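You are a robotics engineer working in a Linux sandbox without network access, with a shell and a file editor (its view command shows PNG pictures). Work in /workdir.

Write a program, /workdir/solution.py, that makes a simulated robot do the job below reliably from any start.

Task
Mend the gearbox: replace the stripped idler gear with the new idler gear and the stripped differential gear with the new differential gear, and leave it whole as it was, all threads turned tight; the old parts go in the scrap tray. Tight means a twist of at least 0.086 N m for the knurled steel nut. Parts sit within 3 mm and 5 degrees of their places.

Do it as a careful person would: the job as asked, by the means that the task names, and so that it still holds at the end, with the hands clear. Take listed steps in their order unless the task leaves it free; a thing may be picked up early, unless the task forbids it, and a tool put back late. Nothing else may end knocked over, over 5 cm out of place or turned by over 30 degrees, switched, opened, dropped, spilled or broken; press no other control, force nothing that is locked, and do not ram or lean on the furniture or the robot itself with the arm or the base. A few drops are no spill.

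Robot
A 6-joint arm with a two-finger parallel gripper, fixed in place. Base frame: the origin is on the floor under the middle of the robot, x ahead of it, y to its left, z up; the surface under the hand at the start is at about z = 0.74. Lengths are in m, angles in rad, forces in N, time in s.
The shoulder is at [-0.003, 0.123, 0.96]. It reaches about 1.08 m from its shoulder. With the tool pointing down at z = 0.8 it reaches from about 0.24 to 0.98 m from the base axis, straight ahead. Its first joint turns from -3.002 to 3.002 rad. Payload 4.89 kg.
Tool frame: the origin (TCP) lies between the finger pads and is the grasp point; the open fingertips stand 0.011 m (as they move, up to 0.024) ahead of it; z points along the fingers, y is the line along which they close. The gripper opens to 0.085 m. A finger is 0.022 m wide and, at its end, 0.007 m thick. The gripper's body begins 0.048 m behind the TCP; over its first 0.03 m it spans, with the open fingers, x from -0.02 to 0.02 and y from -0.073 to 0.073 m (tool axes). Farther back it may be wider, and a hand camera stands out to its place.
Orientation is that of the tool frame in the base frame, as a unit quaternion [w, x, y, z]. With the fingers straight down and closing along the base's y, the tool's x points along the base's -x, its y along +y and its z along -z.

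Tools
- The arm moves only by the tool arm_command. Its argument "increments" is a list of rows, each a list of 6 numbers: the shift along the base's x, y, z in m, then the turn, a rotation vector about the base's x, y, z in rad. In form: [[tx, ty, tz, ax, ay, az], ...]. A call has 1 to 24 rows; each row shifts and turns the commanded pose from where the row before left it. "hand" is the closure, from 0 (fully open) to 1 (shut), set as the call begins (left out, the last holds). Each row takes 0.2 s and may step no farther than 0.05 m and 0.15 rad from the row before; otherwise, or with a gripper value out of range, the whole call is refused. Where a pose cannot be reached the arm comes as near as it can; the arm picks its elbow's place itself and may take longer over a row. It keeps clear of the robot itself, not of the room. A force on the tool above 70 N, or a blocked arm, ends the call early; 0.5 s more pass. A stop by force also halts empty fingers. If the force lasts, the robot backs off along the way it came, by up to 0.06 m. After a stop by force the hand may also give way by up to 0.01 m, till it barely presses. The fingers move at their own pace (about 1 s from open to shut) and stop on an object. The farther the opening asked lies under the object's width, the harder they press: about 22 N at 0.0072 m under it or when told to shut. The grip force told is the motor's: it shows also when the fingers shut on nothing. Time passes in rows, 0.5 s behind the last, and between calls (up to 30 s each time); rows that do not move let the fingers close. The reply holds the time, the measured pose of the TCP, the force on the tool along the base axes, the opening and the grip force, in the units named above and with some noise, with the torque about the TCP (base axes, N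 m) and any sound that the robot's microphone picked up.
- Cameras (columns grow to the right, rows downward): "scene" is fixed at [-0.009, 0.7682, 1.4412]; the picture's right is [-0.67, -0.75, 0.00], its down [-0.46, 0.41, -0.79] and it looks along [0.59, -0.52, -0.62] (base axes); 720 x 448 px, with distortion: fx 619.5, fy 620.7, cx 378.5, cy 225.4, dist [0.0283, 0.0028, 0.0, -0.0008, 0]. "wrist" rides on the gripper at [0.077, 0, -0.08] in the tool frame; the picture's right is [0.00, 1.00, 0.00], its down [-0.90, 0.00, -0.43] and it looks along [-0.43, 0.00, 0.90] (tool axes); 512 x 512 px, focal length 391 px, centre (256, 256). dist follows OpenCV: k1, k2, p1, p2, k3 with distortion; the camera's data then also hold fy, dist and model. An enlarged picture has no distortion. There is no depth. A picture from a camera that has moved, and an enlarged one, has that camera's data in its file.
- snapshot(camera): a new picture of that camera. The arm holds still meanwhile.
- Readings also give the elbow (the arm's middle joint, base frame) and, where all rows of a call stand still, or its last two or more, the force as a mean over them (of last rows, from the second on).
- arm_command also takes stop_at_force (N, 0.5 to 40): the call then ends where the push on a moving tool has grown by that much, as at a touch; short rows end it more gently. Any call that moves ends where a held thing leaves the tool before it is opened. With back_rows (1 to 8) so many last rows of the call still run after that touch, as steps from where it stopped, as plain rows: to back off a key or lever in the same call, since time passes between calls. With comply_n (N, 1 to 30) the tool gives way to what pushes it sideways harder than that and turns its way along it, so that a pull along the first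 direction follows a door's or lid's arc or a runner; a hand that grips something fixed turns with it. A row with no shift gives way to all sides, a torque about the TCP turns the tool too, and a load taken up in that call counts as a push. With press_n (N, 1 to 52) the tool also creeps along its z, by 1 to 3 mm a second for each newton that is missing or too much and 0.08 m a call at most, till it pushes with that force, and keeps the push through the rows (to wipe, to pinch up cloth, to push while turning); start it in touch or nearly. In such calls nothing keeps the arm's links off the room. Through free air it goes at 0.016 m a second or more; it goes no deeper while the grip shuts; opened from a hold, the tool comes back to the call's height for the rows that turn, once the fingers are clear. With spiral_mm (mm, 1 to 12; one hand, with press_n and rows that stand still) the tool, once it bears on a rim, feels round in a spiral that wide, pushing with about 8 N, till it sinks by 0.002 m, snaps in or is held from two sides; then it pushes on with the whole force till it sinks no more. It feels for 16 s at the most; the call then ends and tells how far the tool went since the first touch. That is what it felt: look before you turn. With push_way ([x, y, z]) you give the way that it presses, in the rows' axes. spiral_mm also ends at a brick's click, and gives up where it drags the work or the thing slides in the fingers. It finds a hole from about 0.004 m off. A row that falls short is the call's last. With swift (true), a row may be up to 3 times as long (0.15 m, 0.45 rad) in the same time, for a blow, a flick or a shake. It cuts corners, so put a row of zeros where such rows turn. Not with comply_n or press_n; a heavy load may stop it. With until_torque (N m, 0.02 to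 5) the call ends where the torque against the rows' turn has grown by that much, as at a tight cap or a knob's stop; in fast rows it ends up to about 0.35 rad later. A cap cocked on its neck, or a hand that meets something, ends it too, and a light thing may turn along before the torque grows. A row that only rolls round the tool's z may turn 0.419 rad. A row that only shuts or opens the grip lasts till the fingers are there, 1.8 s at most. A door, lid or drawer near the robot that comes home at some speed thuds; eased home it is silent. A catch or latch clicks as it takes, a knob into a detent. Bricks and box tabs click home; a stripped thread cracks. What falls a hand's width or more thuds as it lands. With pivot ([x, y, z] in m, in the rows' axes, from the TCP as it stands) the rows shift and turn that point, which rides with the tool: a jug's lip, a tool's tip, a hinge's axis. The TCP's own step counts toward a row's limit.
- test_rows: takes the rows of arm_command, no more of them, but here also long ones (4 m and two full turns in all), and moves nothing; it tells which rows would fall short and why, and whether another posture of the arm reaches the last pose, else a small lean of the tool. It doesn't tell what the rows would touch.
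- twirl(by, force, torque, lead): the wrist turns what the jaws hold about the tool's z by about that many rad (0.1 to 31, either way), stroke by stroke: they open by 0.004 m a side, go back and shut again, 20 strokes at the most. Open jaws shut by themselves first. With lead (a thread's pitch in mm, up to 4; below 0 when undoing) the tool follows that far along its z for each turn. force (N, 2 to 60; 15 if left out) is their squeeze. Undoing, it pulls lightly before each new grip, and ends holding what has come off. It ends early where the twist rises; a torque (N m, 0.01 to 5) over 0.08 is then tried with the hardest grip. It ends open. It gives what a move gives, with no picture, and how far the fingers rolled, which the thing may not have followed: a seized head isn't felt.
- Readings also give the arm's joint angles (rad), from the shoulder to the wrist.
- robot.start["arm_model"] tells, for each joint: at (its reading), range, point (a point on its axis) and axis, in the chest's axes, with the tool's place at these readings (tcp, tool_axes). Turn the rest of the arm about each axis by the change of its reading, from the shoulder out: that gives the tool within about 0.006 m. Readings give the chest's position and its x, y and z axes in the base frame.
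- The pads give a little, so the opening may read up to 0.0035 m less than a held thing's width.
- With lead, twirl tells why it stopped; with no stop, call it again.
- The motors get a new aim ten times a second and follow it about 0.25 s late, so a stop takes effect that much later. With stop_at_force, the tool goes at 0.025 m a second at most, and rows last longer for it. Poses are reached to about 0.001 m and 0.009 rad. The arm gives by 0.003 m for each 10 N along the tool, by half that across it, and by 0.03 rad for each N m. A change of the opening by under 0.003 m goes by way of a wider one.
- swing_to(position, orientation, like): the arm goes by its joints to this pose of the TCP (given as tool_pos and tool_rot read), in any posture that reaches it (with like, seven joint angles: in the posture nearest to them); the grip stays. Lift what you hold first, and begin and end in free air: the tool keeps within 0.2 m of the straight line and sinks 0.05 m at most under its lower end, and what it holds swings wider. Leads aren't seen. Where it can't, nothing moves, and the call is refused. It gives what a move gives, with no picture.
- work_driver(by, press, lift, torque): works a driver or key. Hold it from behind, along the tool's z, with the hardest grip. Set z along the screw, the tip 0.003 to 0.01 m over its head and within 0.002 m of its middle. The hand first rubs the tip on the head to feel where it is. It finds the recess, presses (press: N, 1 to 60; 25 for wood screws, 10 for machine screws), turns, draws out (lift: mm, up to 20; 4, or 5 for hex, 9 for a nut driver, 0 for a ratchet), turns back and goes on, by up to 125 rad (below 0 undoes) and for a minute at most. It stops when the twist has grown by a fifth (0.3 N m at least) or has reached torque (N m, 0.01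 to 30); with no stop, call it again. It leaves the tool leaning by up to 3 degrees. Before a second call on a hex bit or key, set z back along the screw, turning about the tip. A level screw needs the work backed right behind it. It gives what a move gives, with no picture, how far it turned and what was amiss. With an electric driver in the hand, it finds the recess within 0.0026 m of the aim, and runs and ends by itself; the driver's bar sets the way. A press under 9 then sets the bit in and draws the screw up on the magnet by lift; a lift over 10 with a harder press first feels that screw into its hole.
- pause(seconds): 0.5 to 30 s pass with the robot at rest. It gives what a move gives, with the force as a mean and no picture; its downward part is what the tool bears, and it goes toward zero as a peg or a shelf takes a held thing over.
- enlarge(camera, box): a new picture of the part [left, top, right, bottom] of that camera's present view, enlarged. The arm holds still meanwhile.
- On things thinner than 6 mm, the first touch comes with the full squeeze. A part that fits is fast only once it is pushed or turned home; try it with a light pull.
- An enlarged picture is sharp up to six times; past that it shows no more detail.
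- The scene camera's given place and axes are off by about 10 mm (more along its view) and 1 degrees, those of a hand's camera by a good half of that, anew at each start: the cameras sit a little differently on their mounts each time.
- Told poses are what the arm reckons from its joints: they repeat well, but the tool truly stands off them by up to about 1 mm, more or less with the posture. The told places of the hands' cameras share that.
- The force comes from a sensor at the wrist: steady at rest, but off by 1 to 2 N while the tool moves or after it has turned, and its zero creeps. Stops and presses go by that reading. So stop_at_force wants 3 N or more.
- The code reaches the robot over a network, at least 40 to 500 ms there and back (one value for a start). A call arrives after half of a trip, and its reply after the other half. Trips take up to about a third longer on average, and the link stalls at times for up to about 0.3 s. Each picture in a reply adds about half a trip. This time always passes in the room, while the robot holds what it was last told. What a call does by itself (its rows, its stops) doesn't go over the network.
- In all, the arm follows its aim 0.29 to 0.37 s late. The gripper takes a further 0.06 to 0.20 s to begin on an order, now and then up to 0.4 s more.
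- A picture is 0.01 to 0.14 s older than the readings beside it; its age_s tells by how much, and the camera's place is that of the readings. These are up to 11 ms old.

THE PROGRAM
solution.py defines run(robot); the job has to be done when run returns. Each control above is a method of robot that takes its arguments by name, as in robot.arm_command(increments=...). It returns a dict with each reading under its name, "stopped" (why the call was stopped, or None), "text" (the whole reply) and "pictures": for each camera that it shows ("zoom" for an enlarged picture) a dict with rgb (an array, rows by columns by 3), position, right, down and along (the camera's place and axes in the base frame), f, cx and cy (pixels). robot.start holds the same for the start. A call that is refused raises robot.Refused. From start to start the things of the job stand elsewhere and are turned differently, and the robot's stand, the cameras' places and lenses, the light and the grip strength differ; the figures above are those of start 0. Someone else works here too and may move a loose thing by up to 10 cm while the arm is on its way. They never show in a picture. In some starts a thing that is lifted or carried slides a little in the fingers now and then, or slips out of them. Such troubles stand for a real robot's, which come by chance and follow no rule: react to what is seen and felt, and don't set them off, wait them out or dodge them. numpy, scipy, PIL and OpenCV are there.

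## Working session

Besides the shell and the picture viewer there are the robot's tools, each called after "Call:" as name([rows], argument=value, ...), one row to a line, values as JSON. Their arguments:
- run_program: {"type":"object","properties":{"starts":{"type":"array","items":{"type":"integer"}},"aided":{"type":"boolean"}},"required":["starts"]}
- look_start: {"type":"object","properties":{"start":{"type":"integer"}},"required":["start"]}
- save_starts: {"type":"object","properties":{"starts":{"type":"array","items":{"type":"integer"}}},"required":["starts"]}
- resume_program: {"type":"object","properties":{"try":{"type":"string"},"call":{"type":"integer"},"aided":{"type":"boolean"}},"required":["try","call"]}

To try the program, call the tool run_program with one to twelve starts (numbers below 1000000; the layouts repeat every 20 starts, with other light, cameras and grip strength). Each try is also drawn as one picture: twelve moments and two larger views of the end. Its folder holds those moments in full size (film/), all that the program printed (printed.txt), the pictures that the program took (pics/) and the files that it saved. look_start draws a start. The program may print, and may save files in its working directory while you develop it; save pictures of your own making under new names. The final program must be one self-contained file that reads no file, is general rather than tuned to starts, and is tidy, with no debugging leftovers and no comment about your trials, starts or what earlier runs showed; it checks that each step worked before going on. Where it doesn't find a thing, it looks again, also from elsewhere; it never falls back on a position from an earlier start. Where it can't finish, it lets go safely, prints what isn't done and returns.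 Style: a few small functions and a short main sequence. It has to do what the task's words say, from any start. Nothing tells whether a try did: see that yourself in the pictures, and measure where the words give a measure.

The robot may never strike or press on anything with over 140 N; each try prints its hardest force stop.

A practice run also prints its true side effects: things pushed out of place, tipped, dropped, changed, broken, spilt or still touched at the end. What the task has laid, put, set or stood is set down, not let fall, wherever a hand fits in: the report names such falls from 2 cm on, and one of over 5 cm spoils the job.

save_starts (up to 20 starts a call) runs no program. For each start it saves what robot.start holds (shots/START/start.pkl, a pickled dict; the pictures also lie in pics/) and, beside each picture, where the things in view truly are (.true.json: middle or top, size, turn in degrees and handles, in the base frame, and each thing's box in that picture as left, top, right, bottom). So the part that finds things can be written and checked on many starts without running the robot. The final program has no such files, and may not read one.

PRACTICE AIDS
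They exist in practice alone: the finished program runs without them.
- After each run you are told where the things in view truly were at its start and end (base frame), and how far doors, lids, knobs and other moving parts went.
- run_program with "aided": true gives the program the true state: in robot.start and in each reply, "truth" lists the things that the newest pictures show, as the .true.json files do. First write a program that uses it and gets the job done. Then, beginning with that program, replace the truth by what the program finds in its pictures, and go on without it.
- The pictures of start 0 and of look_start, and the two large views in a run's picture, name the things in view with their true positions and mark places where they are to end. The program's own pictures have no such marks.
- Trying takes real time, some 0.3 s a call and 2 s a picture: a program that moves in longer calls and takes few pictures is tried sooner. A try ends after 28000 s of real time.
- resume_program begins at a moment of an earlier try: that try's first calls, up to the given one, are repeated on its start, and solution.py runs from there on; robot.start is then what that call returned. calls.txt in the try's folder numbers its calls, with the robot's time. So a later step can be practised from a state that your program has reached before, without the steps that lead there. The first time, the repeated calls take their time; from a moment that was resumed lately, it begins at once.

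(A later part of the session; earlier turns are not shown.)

```bash
cd /workdir && cat src/e_bench.py src/f_work.py
```

```text
# ---------------------------------------------------------------- knowing where things are

SURVEY = [(x, y, 0) for x in (-.06, -.22) for y in (-.14, .05, -.33, .22)]  # in the case's frame


class Bench:
    """Looks for the things on the bench and keeps track of them."""

    def __init__(self, robot, parts):
        self.robot, self.arm, self.parts = robot, Arm(robot), parts
        self.lens = View(robot.start["pictures"]["wrist"])
        self.camera = inv(self.arm.pose) @ self.lens.told
        self.mount, self.grey = np.zeros(6), 0.
        self.case = self.tray = None
        self.held = self.load = None  # the part in the hand and its pose in the hand's frame

    @property
    def floor(self):
        return self.case[2, 3]

    def look(self, points=None):
        """A picture from the hand's camera, enlarged on the points if they are given."""
        if points is None:
            return View(self.robot.snapshot(camera="wrist")["pictures"]["wrist"], self.mount, self.grey)
        self.lens.told, size = self.arm.pose @ self.camera, len(self.lens.rgb)
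        pixels = self.lens.project(points, self.mount)
        half = int(min(np.ptp(pixels, axis=0).max() / 2 + 36, size / 2))
        middle = np.clip((pixels.min(0) + pixels.max(0)) / 2, half, size - half).astype(int)
        box = np.r_[middle - half, middle + half].tolist()
        return View(self.robot.enlarge(camera="wrist", box=box)["pictures"]["zoom"], self.mount, self.grey)

    def travel(self, target, gap=None):
        """Go to the target, or to as low above it as is safe, passing over all that stands in between."""
        points = np.vstack([HAND, grid(span(11 * MM, 11 * MM), span(.05, .025), [-TIPS.max()])])
        if self.held:
            points = np.vstack([points, carry(self.load, footprint(self.held.kind) - (0, 0, self.held.kind.height))])
        path = self.arm.between(self.arm.aim, target, 20)
        points = carry(inv(self.case) @ path, points)
        tall = np.all(np.abs(points[..., :2]) < (.046, .09), -1)
        tall |= any(part.fallen or part.kind is not part.proper for part in self.parts if part is not self.held)
        lifts = np.maximum((np.where(tall, BOX_TOP + 8 * MM, 36 * MM) - points[..., 2]).max(-1), 0)
        stops = [0]
        while stops[-1] < 20:
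            ahead = np.arange(1, 21 - stops[-1])
            stops.append(stops[-1] + ahead[((lifts[stops[-1] + ahead] - lifts[stops[-1]] - MM) / ahead).argmax()])
        for index in stops[int(lifts[0] < MM):]:
            self.arm.go(raised(path[index], lifts[index]), gap if index else None, step=.03 if self.held else .045)

    def hover(self, spot, height):
        """Bring the open hand so high over a spot, leaning toward the case if need be; False if it is out of reach."""
        toward = np.cross((0, 0, 1), self.case[:3, 3] - spot[:3, 3])
        for lean in (0, .2, .4, .6):
            hand = pose_of(spot[:3, 3], lean * toward / (norm(toward) + MM)) @ upright((0, 0, height), yaw_of(spot))
            if self.arm.reaches(hand):
                self.travel(hand, OPEN)
                return True
        return False

    def ground(self, points, margin=0., but=None):
        """The height of what stands under each point, or within the margin of it."""
        heights = np.full(points.shape[:-1], self.floor - BOARD_THICK)
        for frame, blocks in ((self.case, CASE_BLOCKS), (self.tray, TRAY_BLOCKS * (self.tray is not None))):
            for x, y, half_x, half_y, top in np.multiply(blocks, MM):
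                within = np.abs(carry(inv(frame), points)[..., :2] - (x, y)) < np.add((half_x, half_y), margin)
                heights[within.all(-1) & (heights < self.floor + top)] = self.floor + top
        for part in self.others(but):
            for y, radius in np.multiply(part.kind.discs, MM):
                centre = carry(part.pose, (0, y, 0))
                within = norm(points[..., :2] - centre[:2], axis=-1) < radius + margin
                heights[within & (heights < centre[2])] = centre[2]
        return heights

    def headroom(self, points, margin, but):
        """For each set of points, how high it is above all that stands under it."""
        return (points[..., 2] - self.ground(points, margin, but)).min(-1)

    def set_case(self, pose):
        self.case = pose
        for part in self.parts:
            if part.mounted:
                part.pose = pose @ part.seat

    def find_gearbox(self):
        """Find the whole gearbox, and learn from it how the hand's camera sits."""
        start = self.arm.aim
        for turn in (0, .7, -.7):
            if turn:
                self.arm.swing(upright(yaw=turn) @ start)
            scene = View(self.robot.snapshot(camera="scene")["pictures"]["scene"])
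            for guess in spot_gearbox(scene):
                self.arm.swing(guess @ upright((-.08, 0, 0)))
                if any(self.calibrate(pose) for pose in spot_gearbox(self.look())):
                    return
        raise Trouble("the gearbox was not found")

    def calibrate(self, guess):
        self.case, self.mount, views = guess, np.zeros(6), []
        for x, y, height, yaw in ((-.08, -.14, .25, 0), (-.06, .05, .25, 0), (0, 0, .15, -ACROSS), (0, 0, .15, 0),
                                  (0, 0, .15, ACROSS)):
            self.hover(guess @ upright((x, y, 0), yaw), height)
            views.append(self.look())
        pose, score = fit_mount(views, guess)
        if score < GOOD_FIT:
            return False
        self.arm.go(pose @ upright((0, 38 * MM, BOX_TOP + fingertips(SHUT) + .025), ACROSS), SHUT)
        if not self.arm.feel(self.arm.aim[2, 3] - .05):
            raise Trouble("the top of the gearbox was not felt")
        rise = self.arm.pose[2, 3] - fingertips(SHUT) - BOX_TOP - pose[2, 3]
        self.mount = views[0].mount + np.r_[rise * views[0].told[2, :3], 0, 0, 0]
        self.set_case(raised(pose, rise))
        self.grey = np.median(views[0].tint(carry(pose, grid(span(.06, .01), span(.08, .01) - .19, [0]))))
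        self.arm.go(raised(self.arm.aim, .04))
        return True

    def find_case(self):
        for place, yaw, reach, step in (((0, 0, .135), 0, 8 * MM, MM), ((0, 0, .135), ACROSS, 8 * MM, MM),
                                        ((-.06, 0, .25), 0, .12, 4 * MM)):
            self.travel(self.case @ upright(place, yaw), OPEN)
            views, near = [self.look()], span(reach, step)
            pose = search(views, np.vstack([CASE, STOPS])[::2], self.case, step, near, near,
                          rz=span(4 * reach, 10 * step))
            pose, score = refine(views, CASE, pose, (.003, .003, 0, 0, 0, .03), (step / MM, 1, .6, .4))
            if score > FAIR_FIT:
                return self.set_case(pose)
        raise Trouble("the case was not found")

    def survey(self, near, closely=False):
        """Pictures of the bench from above, beginning near that place."""
        if closely and self.hover(upright((*near[:2, 3], self.floor), yaw_of(self.case)), .16):
            yield self.look()
        spots = self.case @ upright(SURVEY)
        for spot in spots[np.argsort(norm(spots[:, :2, 3] - near[:2, 3], axis=1))]:
            if self.hover(spot, .25):
                yield self.look()

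    def find_tray(self):
        for view in self.survey(self.case @ upright((0, .2, 0)) if self.tray is None else self.tray):
            pose = spot_tray(view, self.floor)
            if pose is not None:
                self.tray = pose @ upright(yaw=np.pi * (np.cos(yaw_of(pose) - yaw_of(self.case)) < 0))
                return
        raise Trouble("the scrap tray was not found")

    def inspect(self, part, guess):
        """Look at a part closely from two sides; its pose is noted if it is really there."""
        views = []
        for side in sorted((-.7, .7), key=lambda side: abs(wrap(yaw_of(self.case) + side - yaw_of(self.arm.aim)))):
            if not self.hover(upright(guess[:3, 3], yaw_of(self.case) + side), .125 if part.kind is COVER else .08):
                return False
            views.append(self.look(carry(guess, footprint(part.kind, 8 * MM * part.fallen))))
        kind, pose, score = fit_any(views, part.kinds, part.tint, raised(guess, -part.kind.height))
        twins = [other.pose[:3, 3] for other in self.others(part) if other.proper is part.proper]
        if score < GOOD_FIT or any(norm(twin - pose[:3, 3]) < 8 * MM for twin in twins):
            return False
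        if lean_of(pose) < (.17 if part.proper is NUT else .06):
            pose = upright(pose[:3, 3], yaw_of(pose))
        part.kind, part.pose, part.fallen = kind, pose, False
        return True

    def others(self, part):
        return [other for other in self.parts if other is not part and other.pose is not None]

    def guesses(self, view, part):
        """Where a picture seems to show the part, the likeliest first; one that fell is likelier near its drop."""
        things = [carry(view.told @ inv(self.camera), FINGER * (1, side, 1)) for side in (-1, 1)]
        things += [carry(other.pose, ring(12, 0, ANY)[:, :3]) for other in self.others(part)]
        found = []
        for kind in part.kinds:
            for level in self.floor + np.arange(4 if part.fallen else 1) * .02:
                points = view.beside(things, floor_in_view(view, level + kind.height, 4 * MM if kind is COVER else 2 * MM))
                ground = self.ground(points, 12 * MM, part)
                poses, scores = spot_part(view, kind, part.tint, points[(ground > level - 15 * MM) & (ground < level + .1)])
                if part.fallen and part.pose is not None:
                    scores += .1 * np.exp(-norm(poses[:, :2, 3] - part.pose[:2, 3], axis=1) / .05)
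                found.append((raised(poses, part.kind.height - kind.height), scores))
        return peaks(*map(np.concatenate, zip(*found)), .25, .018, 6)

    def find(self, part):
        """Find a part where it was last seen, or else anywhere on the bench."""
        if part.pose is not None and self.inspect(part, part.pose):
            return
        for view in self.survey(self.case @ upright((0, -.14, 0)) if part.pose is None else part.pose, part.fallen):
            if any(self.inspect(part, guess) for guess in self.guesses(view, part)):
                return
        part.fallen = True
        raise Trouble(f"the {part.name} was not found")



# ---------------------------------------------------------------- handling the parts

THREAD = 4.3 * MM  # a nut's rise from tight to free
PLAY = 12 * MM  # how much wider than a part the fingers open
TIPPING = 1.2  # how far the hand leans to tip a part over
TIGHT, FIRM = .125, .18  # N m: the twist that must be felt on a nut, and what it then gets if the grip allows


class Mechanic(Bench):
    """Takes parts off, lays them down and fits them."""

    def best_grip(self, part, slant):
        """The hand's pose on a part: at that slant and across the case, as far as room and reach allow."""
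        kind = part.kind
        turns, slants = grid(kind.turns, np.unique([slant, *span(.5, .25)])).T
        hands = part.pose @ grip_poses(kind, turns, slants)
        points = carry(hands, np.vstack([finger_points(kind), HAND[HAND[:, 2] < .11]]))
        room = sum(np.minimum(self.headroom(points, margin, part), MM) for margin in (0, 3 * MM))
        wrist = np.abs(self.arm.unwound(hands) - self.arm.middle_yaw(hands))
        cost = (np.abs(wrap(yaw_of(hands) - yaw_of(self.case) - ACROSS)) + 5 * np.abs(hands[:, 2, 1]) - room / MM
                + 20 * np.maximum(wrist - 2.3, 0) + 12 * np.abs(slants - slant) + 4 * kind.axis[0] * np.cos(turns))
        for hand in hands[cost.argsort()]:
            if self.arm.reaches(raised(hand, .08), hand):
                return hand
        raise Trouble(f"the {part.name} is out of reach")

    def reach_for(self, part, slant=0.):
        """Bring the open fingers down round a part."""
        hand = self.best_grip(part, slant)
        above = hand @ upright((0, 0, part.kind.depth + 3 * MM))
        self.travel(raised(above, .02), part.kind.width + PLAY)
        self.arm.line_up(above)
        self.arm.aim = self.arm.pose
        self.arm.go(hand, step=2.5 * MM, stop_at_force=4)

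    def check_grip(self):
        part = self.held
        if abs(self.arm.gap - part.kind.width + MM) > 3.5 * MM:
            raise Trouble(f"the {part.name} is not in the hand")

    def see_grip(self):
        """Look just where the part lies in the fingers, and that it has not slid."""
        self.check_grip()
        part, hand = self.held, self.arm.pose
        pose, score = fit_held(self.look(carry(hand @ self.load, footprint(part.kind))), part.kind, hand, self.load)
        if score < FAIR_FIT:
            raise Trouble(f"the {part.name} does not lie right in the hand")
        self.load = inv(hand) @ pose

    def pick_up(self, part, slant=0.):
        """Grip a part, unscrew it if it is a nut on its thread, and lift it clear."""
        self.reach_for(part, slant)
        on_pin = self.is_on_pin(part)
        clear = self.entry(part) - (part.pose[2, 3] - self.floor - part.seat[2, 3]) if on_pin else 8 * MM
        if part.kind is NUT and part.mounted:
            clear -= self.turn_nut(part, 6.8 * TURN, SHUT)
        part.mounted = False
        for _ in range(8):
            self.arm.set_gap(SHUT)
            start = self.arm.aim
            self.held, self.load = part, inv(self.arm.pose) @ part.pose
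            self.load[1, 3] = 0  # the fingers centre it
            self.check_grip()
            if not self.arm.feel(start[2, 3] + clear, 6):
                return self.check_grip()
            self.check_grip()
            self.held = None
            self.arm.go(start, part.kind.width + PLAY, step=2 * MM)
            if part.kind is not NUT or not on_pin:
                break
            self.turn_nut(part, TURN, SHUT)
        raise Trouble(f"the {part.name} does not come free")

    def let_go(self):
        part, self.held = self.held, None
        part.pose = self.arm.pose @ self.load
        self.arm.set_gap(part.kind.width + PLAY)

    def lose_track(self, part):
        """Note that a part has left the hand, and may have fallen any way."""
        middle = carry(self.arm.pose @ self.load, [(0, 0, -part.kind.height / 2)])
        place = (*middle[0, :2], self.ground(middle, but=part)[0] + part.kind.height)
        part.pose, part.fallen, self.held = upright(place, yaw_of(self.arm.pose @ self.load)), True, None

    def free_place(self, frame, floor, wish):
        """The hand's pose that lays the held part on a floor of that frame, near the wish, with room round it."""
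        part, level = self.held, frame[2, 3] + floor
        places = grid(span(.08, .01), span(.28, .01), [floor + part.kind.height])
        yaw = yaw_of(self.case) - yaw_of(frame) + ACROSS + yaw_of(self.load)
        poses = frame @ upright(places[np.argsort(norm(places[:, :2] - wish, axis=1))], yaw)
        for spare in (12 * MM, 4 * MM):
            around = np.vstack([footprint(part.kind, spare), carry(inv(self.load), finger_points(part.kind, spare))])
            for pose, hand in zip(poses, poses @ inv(self.load)):
                if (self.ground(carry(pose, around), but=part).max() < level + MM
                        and self.ground(carry(pose, footprint(part.kind)), but=part).min() > level - MM
                        and self.headroom(carry(hand, HAND), 10 * MM, part) > 0
                        and self.arm.reaches(raised(hand, .1))):
                    return hand
        raise Trouble(f"there is no room for the {part.name}")

    def lay_down(self, hand):
        self.travel(hand)
        self.arm.move(raised(hand, 10 * MM), step=5 * MM, stop_at_force=6)
        self.check_grip()
        if not self.arm.feel(hand[2, 3] - 12 * MM, 3.5):
            raise Trouble(f"the {self.held.name} met no floor")
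        self.check_grip()
        self.let_go()

    def lay_aside(self):
        wish = (-.05, .2) if self.held.kind is COVER else (0, -.14)
        self.lay_down(self.free_place(self.case, 0, wish))

    def tipping_place(self):
        """A pose low over the board, leaning sideways so that the arm stays high, with room for the whole hand."""
        part = self.held
        places = grid(span(.06, .02), span(.26, .02), [0])
        for place in carry(self.case, places[np.argsort(norm(places[:, :2] - (-.05, -.12), axis=1))]):
            for side in (-ACROSS, ACROSS):
                hand = upright(place, bearing(upright(place)) + side) @ pose_of(turn=(0, TIPPING, 0))
                hand = raised(hand, self.floor - carry(hand, finger_points(part.kind))[:, 2].min())
                middle = carry(hand @ self.load, (0, 0, -part.kind.height / 2))
                around = self.ground(middle + footprint(part.kind, 20 * MM), but=part)
                if (np.abs(around - self.floor).max() < MM and self.headroom(carry(hand, HAND), 15 * MM, part) > 3 * MM
                        and self.arm.reaches(upright(place + (0, 0, .11), yaw_of(hand)), raised(hand, .09), hand)):
                    return hand
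        raise Trouble(f"there is no room to turn the {part.name} over")

    def tip_over(self):
        """Lay the held part down with the hand leaning far over, which brings it a face nearer to upright."""
        part, hand = self.held, self.tipping_place()
        above = upright(hand[:3, 3] + (0, 0, .09), yaw_of(hand))
        self.travel(above)
        self.arm.go(raised(hand, .09))
        self.lay_down(hand)
        self.lose_track(part)
        self.arm.go(raised(hand, .09))
        self.arm.go(above)

    def hand_for(self, pose):
        """The hand's pose that brings the held part to that pose, or to one that looks the same."""
        miss = wrap(yaw_of(self.case) + ACROSS - yaw_of(pose @ inv(self.load)))
        pitch = self.held.kind.pitch
        return pose @ upright(yaw=miss - wrap(miss, pitch) if pitch else miss) @ inv(self.load)

    def entry(self, part):
        """How high over its seat a part is clear of its pin."""
        return part.pin_top - part.seat[2, 3] + part.kind.height + 3 * MM

    def offset(self, part):
        """A part's pose as seen from its seat."""
        return inv(self.case @ part.seat) @ part.pose

    def is_on_pin(self, part):
        x, y, z = self.offset(part)[:3, 3]
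        return not part.kind.axis[0] and np.hypot(x, y) < 2.5 * MM and -2 * MM < z < self.entry(part) - 6 * MM

    def is_seated(self, part):
        offset = self.offset(part)
        spin = wrap(yaw_of(offset), part.kind.pitch) if part.kind.pitch else 0
        return (part.kind is part.proper and self.is_on_pin(part) and offset[2, 3] < 1.5 * MM
                and lean_of(offset) < .07 and abs(spin) < .07)

    def insert(self):
        """Slide the held part over its pin, feeling for the hole where it catches."""
        part, seat = self.held, self.case @ self.held.seat
        self.travel(self.hand_for(seat))
        self.arm.line_up(raised(self.hand_for(seat), self.entry(part)))
        self.see_grip()
        hand = self.hand_for(seat)
        self.arm.aim = self.arm.pose
        self.arm.go(raised(hand, self.entry(part) - MM), step=2 * MM)
        rest = hand[2, 3] + (THREAD if part.kind is NUT else 0)
        for _ in range(8):
            before = self.arm.pose[2, 3]
            self.arm.feel(rest - 4 * MM)
            self.check_grip()
            if self.arm.pose[2, 3] < rest + 2 * MM:
                return self.let_go()
            if self.arm.pose[2, 3] > before - MM:
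                self.arm.command([STILL] * 5, press_n=6, spiral_mm=3)
                self.arm.aim = self.arm.pose
        raise Trouble(f"the {part.name} does not go on")

    def swing_room(self, nut):
        """The yaws between which the hand may turn a nut: less where it stands beside the shaft."""
        beside = 0 < abs(nut.seat[1, 3] - 38 * MM) < .05
        if beside:
            return self.arm.unwound(self.case @ upright(yaw=ACROSS)) + np.array([-.8, .8])
        return self.arm.middle_yaw(nut.pose) + np.array([-2.7, 2.7])

    def turn_nut(self, nut, angle, gap):
        """Turn a nut stroke by stroke (above 0 undoes), following it along its thread; gives how far it rose."""
        low, high = self.swing_room(nut)
        count, before = 1 + int(abs(angle) / (high - low)), nut.pose[2, 3]
        begin = (low + high - angle / count) / 2
        seat, rise = self.floor + nut.seat[2, 3], 0.
        for _ in range(count):
            free = self.arm.roll(begin, NUT.width + 7 * MM, rise) and self.arm.roll(begin + angle / count, gap)
            if not free or abs(self.arm.gap - NUT.width + MM) > 2.5 * MM:
                raise Trouble(f"the {nut.name} could not be turned")
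            rise = np.clip(nut.pose[2, 3] + angle / count * LEAD / TURN, seat, seat + THREAD) - nut.pose[2, 3]
            nut.pose = raised(nut.pose, rise)
        nut.pose = raised(nut.pose, -rise)
        return nut.pose[2, 3] - before

    def tighten(self, nut):
        """Run a nut down its stud with a light grip, then turn it with a hard one till the twist is there."""
        height = np.clip(self.offset(nut)[2, 3], 0, THREAD)
        nut.pose = raised(self.case @ nut.seat, height)
        self.reach_for(nut)
        self.turn_nut(nut, -(height / LEAD + .3) * TURN, NUT.width - 4 * MM)
        begin = self.arm.unwound(self.case @ upright(yaw=ACROSS + .4))
        if not any(self.arm.twirl(begin, TIGHT) for _ in range(12)):
            nut.fallen = True
            self.pick_up(nut)
            raise Trouble(f"the {nut.name} does not get tight")
        self.arm.twirl(begin, FIRM)
        nut.mounted = True

    def recover(self):
        """After a step went wrong: lift the hand, and lay down what it still holds."""
        if self.held and self.arm.gap < self.held.kind.width - 4.5 * MM:
            self.lose_track(self.held)
        if not self.held and self.arm.gap < OPEN - PLAY:
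            self.arm.set_gap(self.arm.gap + PLAY / 2)
        self.arm.aim = self.arm.pose
        self.arm.move(at_height(self.arm.aim, max(self.arm.aim[2, 3], self.floor + .11)), step=5 * MM, stop_at_force=10)
        if self.held:
            self.lay_aside()
```

```bash
cd /workdir && cat src/g_job.py; cat devwrap.py x2.py dr.sh lg.sh
```

```text
# ---------------------------------------------------------------- the steps: each says True once it sees its result

def locate(mechanic, part):
    mechanic.find(part)
    return True


def set_aside(mechanic, part):
    if part.mounted:
        mechanic.find_case()
    else:
        mechanic.find(part)
        x, y, z = carry(inv(mechanic.case), part.pose[:3, 3])
        if lean_of(part.pose) < .1 and z < part.kind.height + 2 * MM and (abs(x) > .06 or abs(y) > .1):
            return True
    mechanic.pick_up(part)
    mechanic.lay_aside()


def scrap(mechanic, part):
    if part.mounted:
        mechanic.find_case()
        if mechanic.inspect(part, part.pose):  # the new gear is to mesh as this one does
            part.seat[:] = part.seat @ upright(yaw=wrap(yaw_of(mechanic.offset(part)), part.kind.pitch))
        mechanic.find_tray()
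        part.pose = mechanic.case @ part.seat
    else:
        mechanic.find_tray()
        mechanic.find(part)
        x, y, z = carry(inv(mechanic.tray), part.pose[:3, 3])
        if abs(x) < .045 and abs(y) < .055 and z < TRAY_FLOOR + part.kind.height + 3 * MM:
            return True
    mechanic.pick_up(part)
    mechanic.lay_down(mechanic.free_place(mechanic.tray, TRAY_FLOOR, (0, .03 if part.kind is IDLER else -.02)))


def fit(mechanic, part):
    mechanic.find_case()
    mechanic.find(part)
    if mechanic.is_seated(part) and (part.mounted or part.kind is not NUT):
        part.mounted = True
        return True
    if part.kind is NUT and mechanic.is_on_pin(part) and not part.mounted:
        mechanic.tighten(part)
        return False
    mechanic.pick_up(part, part.kind.slant)
    if part.kind is part.proper and lean_of(mechanic.load) < .1:
        mechanic.insert()
    elif part.kind is not part.proper and mechanic.load[0, :3] @ part.kind.axis < .1:
        mechanic.tip_over()
    else:
        mechanic.lay_aside()


def persist(mechanic, step, part):
    """Repeat a step till it is seen to be done."""
    trouble = None
    for _ in range(14):
        try:
            if trouble:
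                mechanic.recover()
            trouble = None
            if step(mechanic, part):
                return
        except (Trouble, mechanic.robot.Refused) as error:
            trouble = error
    raise trouble or Trouble(f"the {part.name} does not stay where it is put")


def withdraw(mechanic):
    """Leave the hand empty and clear of the work."""
    try:
        if mechanic.case is not None:
            mechanic.recover()
            mechanic.travel(mechanic.case @ upright((-.08, 0, .25)), OPEN)
    except (Trouble, mechanic.robot.Refused) as trouble:
        print(f"The hand could not withdraw: {trouble}.")


def run(robot):
    top_nut = make_part("spur gear's nut", NUT, STEEL, 38, 68, 67)
    spur = make_part("spur gear", SPUR, ORANGE, 38, 56, 67)
    nuts = [make_part("cover's nut", NUT, STEEL, y, 44, 43) for y in (-66, 66)]
    cover = make_part("cover", COVER, NAVY, 0, 32, 67)
    old = [make_part("stripped idler gear", IDLER, BROWN, 15, 28, 27),
           make_part("stripped differential gear", DIFF, BROWN, -24, 42, 27)]
    new = [Part(gear.name.replace("stripped", "new"), gear.kind, WHITE, gear.seat, gear.pin_top) for gear in old]
    outer = [top_nut, spur, *nuts, cover]
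    mechanic = Mechanic(robot, outer + old + new)
    steps = ([(locate, gear) for gear in new] + [(set_aside, part) for part in outer]
             + [(scrap, gear) for gear in old] + [(fit, part) for part in new + outer[::-1]])
    try:
        mechanic.find_gearbox()
        mechanic.find_tray()
        while steps:
            persist(mechanic, *steps[0])
            steps.pop(0)
        print("The gearbox is mended.")
    except (Trouble, robot.Refused) as trouble:
        left = "; ".join(f"{step.__name__.replace('_', ' ')} the {part.name}" for step, part in steps)
        print(f"Stopped, because {trouble}. Not done: {left}.")
    withdraw(mechanic)


# ======== practice-only logging ========
import time as _time, traceback as _tb, pickle as _pk, functools as _ft
_L=open('log.txt','w',buffering=1); _S={'n':0,'t':0,'truth':[],'pics':[],'rec':[]}
def log(*a): print(f"[{_S['n']} {_S['t']:.0f}]",*a,file=_L)
def _f(p):
    return 'None' if p is None else f"({p[0,3]*1e3:.1f} {p[1,3]*1e3:.1f} {p[2,3]*1e3:.1f} y{np.degrees(yaw_of(p)):.1f} l{np.degrees(lean_of(p)):.1f})"
_SKIP=('tool_pos','tool_rot','contact_force','ft_torque','finger_gap','grip_force','joint','elbow','chest','clock','mean force')
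class _Robot:
    def __init__(s,r): s._r=r; s.start=r.start; s.Refused=r.Refused
    def __getattr__(s,k):
        def call(**kw):
            _S['n']+=1
            try: r=getattr(s._r,k)(**kw)
            except s._r.Refused as e:
                log('REFUSED',k,e); raise
            _S['t']=r.get('clock',_S['t'])
            if k in('snapshot','enlarge'):
                _S['pics'].append(_S['n']); _S['truth']=r.get('truth',[])
                for t in _S['truth']:
                    if 'centre' in t:
                        key=f"{t['name']} {t['centre']} yaw {t['yaw']} tilt {t['tilt']}"
                        if key not in _S.setdefault('seen',set()): _S['seen'].add(key); log('   T',key)
            elif k=='test_rows':
                _S['short']=_S.get('short',0)+('fall short' in r['text'])
            elif 'tool_pos' in r:
                a=Arm.__new__(Arm); a.reading=r
                ex=' | '.join(l for l in r['text'].split('\n') if not l.startswith(_SKIP))
                o={q:(round(v,2) if isinstance(v,float) else v) for q,v in kw.items() if q!='increments'}
                log('  .',len(kw.get('increments',[])),o,_f(a.pose),'F',r['contact_force'],'Tz',r['ft_torque'][2],'gap',r['finger_gap'],r['grip_force'],('STOP '+str(r['stopped'])[:90] if r['stopped'] else ''),ex[:200] if 'sound' in ex or 'spiral_mm' in kw or r['stopped'] else '')
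            return r
        return call
def _true(part,pose,kind=None):
    c=carry(pose,(0,0,-(kind or part.kind).height/2)); name={'spur gear':'spur gear','cover':'gearbox cover'}.get(part.name,'knurled steel nut' if 'nut' in part.name else part.name.replace('new ',''))
    T=[t for t in _S['truth'] if t['name']==name and 'centre' in t]
    if not T: return ''
    t=min(T,key=lambda t:norm(c-t['centre'])); return f"err {((c-t['centre'])*1e3).round(1).tolist()} true yaw {t['yaw']} tilt {t['tilt']}"
_fp=fit_part
def kname(kind):
    for n in('NUT','SPUR','COVER','IDLER','DIFF'):
        k=globals()[n]
        if kind is k: return n
        if kind in k.upsets: return f'{n}.upsets[{k.upsets.index(kind)}]'
    return 'other'
def fit_part(views,kind,tint,guess):
    t=_time.process_time(); pose,score=_fp(views,kind,tint,guess); pics=_S['pics'][-len(views):]; part=_S['part']
    log(' FIT',kname(kind),part.name,pics,f'{score:.2f}',_f(pose),'moved',_f(inv(guess)@pose),_true(part,pose,kind),f'{_time.process_time()-t:.1f}s')
    _S['rec'].append((kname(kind),part.name,pics,views[0].mount,guess,pose,score,_S['truth'],views[0].grey)); _pk.dump(_S['rec'],open('rec.pkl','wb'))
    return pose,score
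_in=Bench.inspect
def _inspect(s,part,guess): _S['part']=part; return _in(s,part,guess)
Bench.inspect=_inspect
_fh=fit_held
def fit_held(view,kind,hand,load):
    t=_time.process_time(); pose,score=_fh(view,kind,hand,load); pics=_S['pics'][-1:]; part=_S['m'].held
    log(' FIT held',part.name,pics,f'{score:.2f}',_f(pose),'slid',_f(inv(hand)@pose@inv(upright(yaw=yaw_of(load)))-np.pad(load[:3,3:],((0,1),(3,0)))),_true(part,pose),f'{_time.process_time()-t:.1f}s')
    _S['rec'].append(('fit_held',part.name,pics,view.mount,(hand,load),pose,score,_S['truth'])); _pk.dump(_S['rec'],open('rec.pkl','wb'))
    return pose,score
_fm=fit_mount
def fit_mount(views,case):
    pose,score=_fm(views,case); log(' MOUNT',f'{score:.2f}',views[0].mount.round(4),_f(pose),[round(float(match([v],WHOLE,pose[None],.0003)[0]),2) for v in views]); return pose,score
_rf=refine
def refine(views,shape,*a,**k):
    pose,score=_rf(views,shape,*a,**k)
    if shape is CASE: log(' CASE',_S['pics'][-1],f'{score:.2f}',_f(pose))
    return pose,score
def _wrapm(cls,name):
    f=getattr(cls,name)
    def g(s,*a,**k):
        _S['m']=s; log('>',name,*[x.name for x in a if isinstance(x,Part)])
        try: r=f(s,*a,**k)
        except Trouble as e:
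            if not getattr(e,'seen',0): log('TROUBLE',e); e.seen=1
            raise
        if name=='calibrate': log(' CAL',s.mount.round(4),round(s.grey,3),_f(s.case))
        if name=='find_tray': log(' TRAY',_f(inv(s.case)@s.tray))
        if name=='find' : log(' OFFSET',a[0].name,_f(s.offset(a[0])))
        if name=='see_grip' : log(' LOAD',s.held.name,_f(s.load))
        return r
    setattr(cls,name,g)
for _n in 'calibrate find_case find_tray find pick_up lay_down insert tighten recover see_grip let_go tip_over'.split(): _wrapm(Mechanic,_n)
_ps=persist
def persist(m,step,part):
    log('STEP',step.__name__,part.name); return _ps(m,step,part)
_run=run
def run(robot):
    try: _run(_Robot(robot))
    except Exception:
        log('CRASH',_tb.format_exc()); print(_tb.format_exc()[-600:])
    log('END',_S.get('short',0),'unreachable tests', f'cpu {_time.process_time():.0f}')

# practice only: let parts go in mid-carry to exercise the recovery
import random as _rnd
_R=_rnd.Random(); CHANCE=.3
_ps2=persist
def persist(m,step,part):
    if 'seeded' not in _S: _S['seeded']=1; _R.seed(str(m.robot.start['tool_pos'])+str(m.robot.start['pictures']['wrist']['rgb'][::50,::50].sum()))
    _S['drop']=_R.random()<CHANCE and step is not locate
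    return _ps2(m,step,part)
_cm=Arm.command
def _command(s,rows,gap=None,**o):
    m=_S.get('m'); rows=np.array(rows,float)
    if _S.get('drop') and m and m.held and not o and norm(rows[:,:2].sum(0))>.015 and _R.random()<.7:
        _S['drop']=False; k=_R.randrange(len(rows)-1)
        if k: _cm(s,rows[:k])
        log('DROP',m.held.name,_f(inv(m.case)@s.pose)); _cm(s,rows[k:k+3],m.held.kind.width+.012); _cm(s,[STILL],SHUT)
        s.reading=dict(s.reading,stopped='let go on purpose'); s.aim=s.pose; return False
    return _cm(s,rows,gap,**o)
Arm.command=_command
#!/bin/bash
# per try: steps that had a drop or trouble, with their outcome
for d in runs/$1*; do echo "== ${d#runs/} $(tail -1 $d/log.txt)"; grep -E 'DROP|TROUBLE|CRASH|REFUSED|tip_over|STOP.*left' $d/log.txt | sed -E 's/; the commanded pose.*//; s/stopped in row [0-9]*: //; s/the force on the tool changed by as much as was asked/force/' | grep -v "let go on purpose" | awk '{k=$0; sub(/^\[[0-9 ]*\]/,"",k); if(k==p){n++}else{if(n)printf "   (x%d more)\n",n; n=0; print}; p=k} END{if(n)printf "   (x%d more)\n",n}' | cut -c1-${2:-130}; done
#!/bin/bash
# lg.sh run from to : log lines of calls in a range
awk -v a=$2 -v b=$3 '{n=substr($1,2)+0; if(n>=a&&n<=b)print}' runs/$1/log.txt | cut -c1-${4:-200}
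```

```bash
cd /workdir && ls runs | tail -14; ./dr.sh 019_start13 150; grep -n "does not reach" runs/019_start13/log.txt | head -3; cat dv.py
```

```text
018_start11
018_start12
019_start0
019_start1
019_start11
019_start13
019_start14
019_start17
019_start19
019_start2
019_start3
019_start4
019_start6
019_start8
== 019_start13 [719 1325] END 2 unreachable tests cpu 84
[141 293] DROP cover's nut (-15.0 -87.9 102.2 y137.7 l0.2)
[542 1003] > tip_over
[637 1214] DROP spur gear (26.6 -154.8 73.2 y88.7 l0.4)
[666 1256] > tip_over
   (x1 more)
[707 1314] TROUBLE the arm does not reach that far
   (x12 more)
777:[707 1314] TROUBLE the arm does not reach that far
780:[708 1315] TROUBLE the arm does not reach that far
783:[709 1316] TROUBLE the arm does not reach that far
import json,glob,pickle,sys
from core import *
np.set_printoptions(precision=4,suppress=True,linewidth=200)
def load(path):
    d=json.load(open(path[:-4]+'.json')); d={k:(np.array(v) if isinstance(v,list) else v) for k,v in d.items()}
    d['rgb']=cv2.imread(path)[...,::-1].copy(); return d
def pics(run): return sorted(glob.glob(f'runs/{run}/pics/*.png'))
def truth(s):
    T={}
    for c in('scene','wrist'):
        for t in json.load(open(f'shots/{s%20}/pics/000_{c}.true.json'))['things']: T[t['name']]=t
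    return T
def box0(s):
    c=truth(s)['gearbox cover']; return pose_of([*c['centre'][:2],.749],[0,0,np.radians(c['yaw']+90)])
def draw(view,items,k=2,gamma=.75):
    im=cv2.resize((255*(view.rgb/255)**gamma).astype(np.uint8)[...,::-1],None,fx=k,fy=k,interpolation=cv2.INTER_CUBIC)
    for shape,pose,col in items:
        px,n=view.trace(shape,pose); ok=view.inside(px)
        for p,m,o in zip(px,n,ok):
            if not o: continue
            p=(p+.5)*k-.5; t=m[::-1]*(-1,1)*1.2
            cv2.line(im,tuple(((p-t)*16).astype(int).tolist()),tuple(((p+t)*16).astype(int).tolist()),col,1,cv2.LINE_AA,4)
    return im
def tile(ims,cols,out):
    H=max(i.shape[0] for i in ims);W=max(i.shape[1] for i in ims); rows=(len(ims)+cols-1)//cols
    M=np.zeros((rows*H,cols*W,3),np.uint8)
    for k,i in enumerate(ims): M[k//cols*H:k//cols*H+i.shape[0],k%cols*W:k%cols*W+i.shape[1]]=i
    cv2.imwrite(out,M,[1,90])
def ortho(view,pose,z,half,res,centre=(0,0),grid=10,gamma=.6):
    gx,gy=np.meshgrid(np.arange(-half[0],half[0]+1e-9,res)+centre[0],np.arange(-half[1],half[1]+1e-9,res)+centre[1],indexing='ij')
    uv=view.project(carry(pose,np.stack([gx,gy,0*gx+z],-1)*MM)).astype(np.float32)
    im=(255*(np.clip(cv2.remap(view.rgb,uv,None,cv2.INTER_CUBIC),0,255)/255)**gamma).astype(np.uint8)[...,::-1].copy()
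    if grid:
        for x in np.arange(-300,300,grid):
            for y in np.arange(-300,300,grid):
                i,j=round((x-centre[0]+half[0])/res),round((y-centre[1]+half[1])/res)
                if 0<=i<im.shape[0] and 0<=j<im.shape[1]: cv2.drawMarker(im,(j,i),(0,255,0) if x and y else (0,0,255),0,5)
    return im
def picmap(run):
    calls=[int(l.split()[0]) for l in open(f'runs/{run}/calls.txt') if 'snapshot' in l or 'enlarge' in l]
    files=[f for f in pics(run) if '/000_' not in f]; files.sort(key=lambda f:int(f.split('/')[-1].split('_')[0]))
    return dict(zip(calls,files))
def recs(run): return pickle.load(open(f'runs/{run}/rec.pkl','rb'))
```

```bash
cd /workdir && cat shots.py; for t in t16 t18 t19 t21 t22; do echo "--- $t"; cat $t.py; done; cat fake.py
```

```text
import re,ast
from dv import *
def shots():
    out=[]
    for s in (10,11,12):
        run=f'018_start{s}'; M=picmap(run)
        for l in open(f'runs/{run}/log.txt'):
            m=re.match(r'\[\d+ \d+\] SHOT (.*?) (\[.*?\]) (\[.*?\]) (\S+) (\S+) (\[.*?\]) (\S+)',l)
            if m:
                name=m[1]; ps=ast.literal_eval(m[2]); c=np.array(ast.literal_eval(m[3])); mount=np.array(ast.literal_eval(m[6])); grey=float(m[7])
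                out.append(dict(run=run,name=name,pics=ps,c=c,yaw=float(m[4]),tilt=float(m[5]),mount=mount,grey=grey,views=[View(load(M[p]),mount,grey) for p in ps]))
    return out
--- t16
from shots import *
import time
from multiprocessing import Pool
S=shots()
def one(i):
    s=S[i]; rng=np.random.default_rng(i); n=s['name']; v=s['views']
    K,tint=(NUT,STEEL) if 'nut' in n else (SPUR,ORANGE) if 'spur' in n else (IDLER,WHITE) if 'idler' in n else (DIFF,WHITE)
    xy=s['c'][:2]+rng.uniform(-.006,.006,2); out=[]; fits=[]
    for k in (K,*K.upsets):
        t=time.time(); pose,sc=fit_part(v,k,tint,upright((*xy,.749+k.height),rng.uniform(0,6))); fits.append((sc,pose,k)); out.append(f'{sc:.2f}({time.time()-t:.1f}s)')
    sc,pose,k=max(fits,key=lambda f:f[0]); ax=pose[:3,:3]@k.axis
    txt=f"{s['run'][-2:]} {n[:12]:12} {s['tilt']:4.0f} yaw {s['yaw']:4.0f} {' '.join(out)} err {((carry(pose,(0,0,-k.height/2))-s['c'])*1e3).round(1)} tilt {np.degrees(np.arccos(ax[2])):.0f} az {np.degrees(np.arctan2(ax[1],ax[0])):.0f}"
    if k.axis[0]: txt+=' two ways '+str([round(f[1],2) for f in fit_lying(v,k,pose)])
    return txt,[cv2.resize(draw(w,[(k.shape,pose,(0,255,0))],k=1),(320,320),interpolation=cv2.INTER_AREA) for w in v]
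with Pool(4) as p: R=p.map(one,range(len(S)))
for t,_ in R: print(t)
tile([i for t,ims in R if 'ways' in t for i in ims],6,'v/a.jpg')
--- t18
from dv import *
from multiprocessing import Pool
import random
KN=lambda n:(NUT,STEEL) if 'nut' in n else (SPUR,ORANGE) if 'spur' in n else (IDLER,(-9,9)) if 'idler' in n else (DIFF,(-9,9)) if 'diff' in n else (None,None)
jobs=[]
for d in sorted(glob.glob('runs/015_*')):
    run=d[5:]; M=picmap(run); R=[r for r in recs(run) if r[0]!='fit_held' and len(r[2])==2 and KN(r[1])[0] is not None and r[6]>.4]
    random.seed(1); 
    for r in random.sample(R,min(len(R),6)): jobs.append((run,r[1],r[2],[M[p] for p in r[2]],r[3],r[5],r[6]))
def one(j):
    run,name,ps,files,mount,pose,sc=j; K,tint=KN(name); v=[View(load(f),mount) for f in files]; rng=np.random.default_rng(ps[0])
    foot=upright(pose[:3,3]+(*rng.uniform(-.006,.006,2),-K.height),rng.uniform(0,6)); out=[]
    for k in (K,*K.upsets):
        p,s=fit_part(v,k,(-9,9),raised(foot,k.height)); out.append(round(float(s),2))
        if s>GOOD_FIT: foot=raised(p,-k.height)
    return f"{run[4:]:8} {name[:14]:14} {ps} z{(pose[2,3]-.749)*1e3:.0f} was {sc:.2f} {out} {'' if np.argmax(out)==0 and out[0]>.4 else '<<<<'}"
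with Pool(2) as p:
    for t in sorted(p.map(one,jobs),key=lambda t:t[9:23]): print(t)
--- t19
from shots import *
from multiprocessing import Pool
import fake,time
jobs=[]
for s in (10,11,12):
    run=f'018_start{s}'; M=picmap(run); txt=open(f'runs/{run}/log.txt').read()
    m=re.search(r'SHOT .*? \[.*?\] \[.*?\] \S+ \S+ (\[.*?\]) (\S+)',txt); mount=np.array(ast.literal_eval(m[1])); grey=float(m[2]); seen=set()
    for m in re.finditer(r'\[(\d+) \d+\] WHERE (.*?) (\[.*?\]) (\S+) (\S+)',txt):
        if float(m[5])>20 and m[3] not in seen: seen.add(m[3]); jobs.append((s,M[int(m[1])],mount,grey,m[2],np.array(ast.literal_eval(m[3])),m[5]))
def one(j):
    s,f,mount,grey,name,c,tilt=j; r,m=fake.setup(s); part=[p for p in m.parts if p.name==name][0]; part.fallen=True; part.mounted=False; part.pose=None
    v=View(load(f),mount,grey); taken=np.array([o.pose[:3,3] for o in m.others(part)]); t=time.time()
    part.pose=upright(c+(.02,-.02,0)); G=m.guesses(v,part)
    im=draw(v,[],k=1); [cv2.polylines(im,[cv2.convexHull(v.project(carry(v.told@inv(m.camera),FINGER*(1,sd,1))).astype(np.int32))],True,(0,255,0)) for sd in (-1,1)]; [cv2.putText(im,str(i),tuple(v.project(g[:3,3]).astype(int).tolist()),0,.6,(0,0,255),2) for i,g in enumerate(G)]
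    return f"{s} {name[:12]:12} {tilt:4} {time.time()-t:.0f}s "+" ".join(str(((g[:3,3]-(c[0],c[1],.749+part.kind.height))*1e3).round().astype(int).tolist()) for g in G),im
with Pool(2) as p:
    R=p.map(one,[j for j in jobs if len(sys.argv)>1 or j[-1]=='90'])
for t,_ in R: print(t)
tile([im for t,im in R][:9],3,'v/a.jpg')
--- t21
from shots import *
from multiprocessing import Pool
S=[s for s in shots() if s['tilt']==90]
AZ=[-27,-35,146,-175,34,-147,-94,-99,81]
run='015_start7'; M=picmap(run); r=[r for r in recs(run) if r[2]==[402,405]][0]
S.append(dict(run=run,name='nut',c=np.array([.193,-.527,.758]),views=[View(load(M[p]),r[3]) for p in r[2]])); AZ.append(86)
def one(i):
    s=S[i]; rng=np.random.default_rng(i); n=s['name']; v=s['views']
    k=(NUT if 'nut' in n else IDLER if 'idler' in n else DIFF).upsets[1]; out=[]
    for t in range(4):
        pose,sc=fit_part(v,k,(-9,9),upright((*(s['c'][:2]+rng.uniform(-.004,.004,2)*(1 if k.height>.04 else 2)),.749+k.height+rng.uniform(-.008,.008)),rng.uniform(0,6))); ax=pose[:3,:3]@k.axis
        d=match(v,k.detail,pose@upright(yaw=np.array([0,np.pi])),.3*MM)
        out.append(f"{sc:.2f} z{(pose[2,3]-.749-k.height)*1e3:+.1f} az{np.degrees(wrap(np.arctan2(ax[1],ax[0])-np.radians(AZ[i]))):+4.0f} d{d[0]-d[1]:+.3f}")
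    return f"{s['run'][-2:]} {n[:8]:8} "+' | '.join(out)
with Pool(2) as p:
    for t in p.map(one,range(len(S))): print(t)
--- t22
# false accepts: wrong models on close pictures of other things
from dv import *
from multiprocessing import Pool
import random
jobs=[]
for run in ('015_start10','015_start11','015_start14','015_start7'):
    M=picmap(run); seen=set()
    for r in recs(run):
        if r[0]!='fit_held' and len(r[2])==2 and r[6]>.4 and 'nut' not in r[1] and r[1] not in seen:
            seen.add(r[1]); jobs.append((run,r[1],[M[p] for p in r[2]],r[3],r[5]))
def one(j):
    run,name,files,mount,pose=j; v=[View(load(f),mount) for f in files]; out=[]
    rad={'spur gear':.022,'cover':.02}.get(name,.01 if 'idler' in name else .02)
    toward=v[0].told[:2,3]+v[1].told[:2,3]-2*pose[:2,3]; toward/=norm(toward)
    for K in (NUT,IDLER):
        if K is IDLER and 'idler' in name: continue
        for off in (0,rad):
            g=upright((*(pose[:2,3]+off*toward),pose[2,3]-.006))
            out.append([round(float(fit_part(v,k,(-9,9),g)[1]),2) for k in (K,*K.upsets)])
    return f"{run[4:]:8} {name[:14]:14} {out}"
with Pool(2) as p:
    for t in p.map(one,jobs[::2]): print(t)
import pickle,sys
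from dv import *
import core
class Fake:
    class Refused(Exception): pass
    def __init__(s,n):
        s.start=pickle.load(open(f'shots/{n}/start.pkl','rb')); s.p=np.array(s.start['tool_pos']); s.R=Rot.from_quat(np.roll(s.start['tool_rot'],-1)); s.gap=.085; s.width=0; s.verbose=True
    def reply(s,stop=None):
        return dict(tool_pos=s.p.tolist(),tool_rot=np.roll(s.R.as_quat(),1).tolist(),finger_gap=s.gap,stopped=stop,text='',**{'joint angles':[np.arctan2(s.p[1],s.p[0])-.19]})
    def arm_command(s,increments,hand=None,stop_at_force=None,**k):
        assert len(increments)<=24
        for r in increments:
            assert norm(r[:3])<=.05 and (norm(r[3:])<=.15 or (norm(r[:5])<1e-9 and abs(r[5])<.419)),r
            s.p=s.p+r[:3]; s.R=Rot.from_rotvec(r[3:])*s.R
        if hand is not None: s.gap=max(np.interp(hand,CLOSURES[::-1],GAPS[::-1]),s.width-MM)
        r=s.reply('touch' if stop_at_force==3.5 else None)
        if s.verbose:
            a=Arm.__new__(Arm); a.reading=r; p=inv(s.case)@a.pose
            print(len(increments),(p[:3,3]*1e3).round(1),'yaw %.0f lean %.0f'%(np.degrees(yaw_of(p)),np.degrees(lean_of(p))),hand,stop_at_force)
        return r
    def test_rows(s,increments): assert len(increments)<=24; return dict(text='fine')
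def setup(n):
    r=Fake(n); top_nut = make_part("spur gear's nut", NUT, STEEL, 38, 68, 67); spur = make_part("spur gear", SPUR, ORANGE, 38, 56, 67)
    nuts = [make_part("cover's nut", NUT, STEEL, y, 44, 43) for y in (-66, 66)]; cover = make_part("cover", COVER, NAVY, 0, 32, 67)
    old = [make_part("stripped idler gear", IDLER, BROWN, 15, 28, 27), make_part("stripped differential gear", DIFF, BROWN, -24, 42, 27)]
    new = [Part(gear.name.replace("stripped", "new"), gear.kind, WHITE, gear.seat, gear.pin_top) for gear in old]
    m = Mechanic(r, [top_nut, spur, *nuts, cover] + old + new); m.set_case(box0(n)); r.case=m.case; m.tray=m.case@upright((.06,.212,0))
    return r,m
if __name__=='__main__':
    for n in (10,11):
        r,m=setup(n); r.verbose=False; m.hover(m.case,.2); r.verbose=n==10
        nut=m.parts[0]; nut.mounted=False; nut.kind=NUT.upsets[n-10]; nut.pose=m.case@upright((.02,-.14,nut.kind.height),1); r.width=.018
        m.pick_up(nut,nut.kind.slant); print('axis',m.load[0,:3]@nut.kind.axis); r.verbose=True; m.tip_over(); print(inv(m.case)@nut.pose)
        r.verbose=False; nut.kind=NUT; m.pick_up(nut); m.lay_aside()
        for p in m.parts[1:7]:
            r.width=p.kind.width; m.pick_up(p); r.verbose=p.kind is COVER and n==10
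            m.lay_aside() if 'stripped' not in p.name else m.lay_down(m.free_place(m.tray, TRAY_FLOOR, (0, .03 if p.kind is IDLER else -.02)))
            r.verbose=False; print(p.name,((inv(m.case)@p.pose)[:3,3]*1e3).round(),np.degrees(yaw_of(inv(m.case)@p.pose)).round())
```

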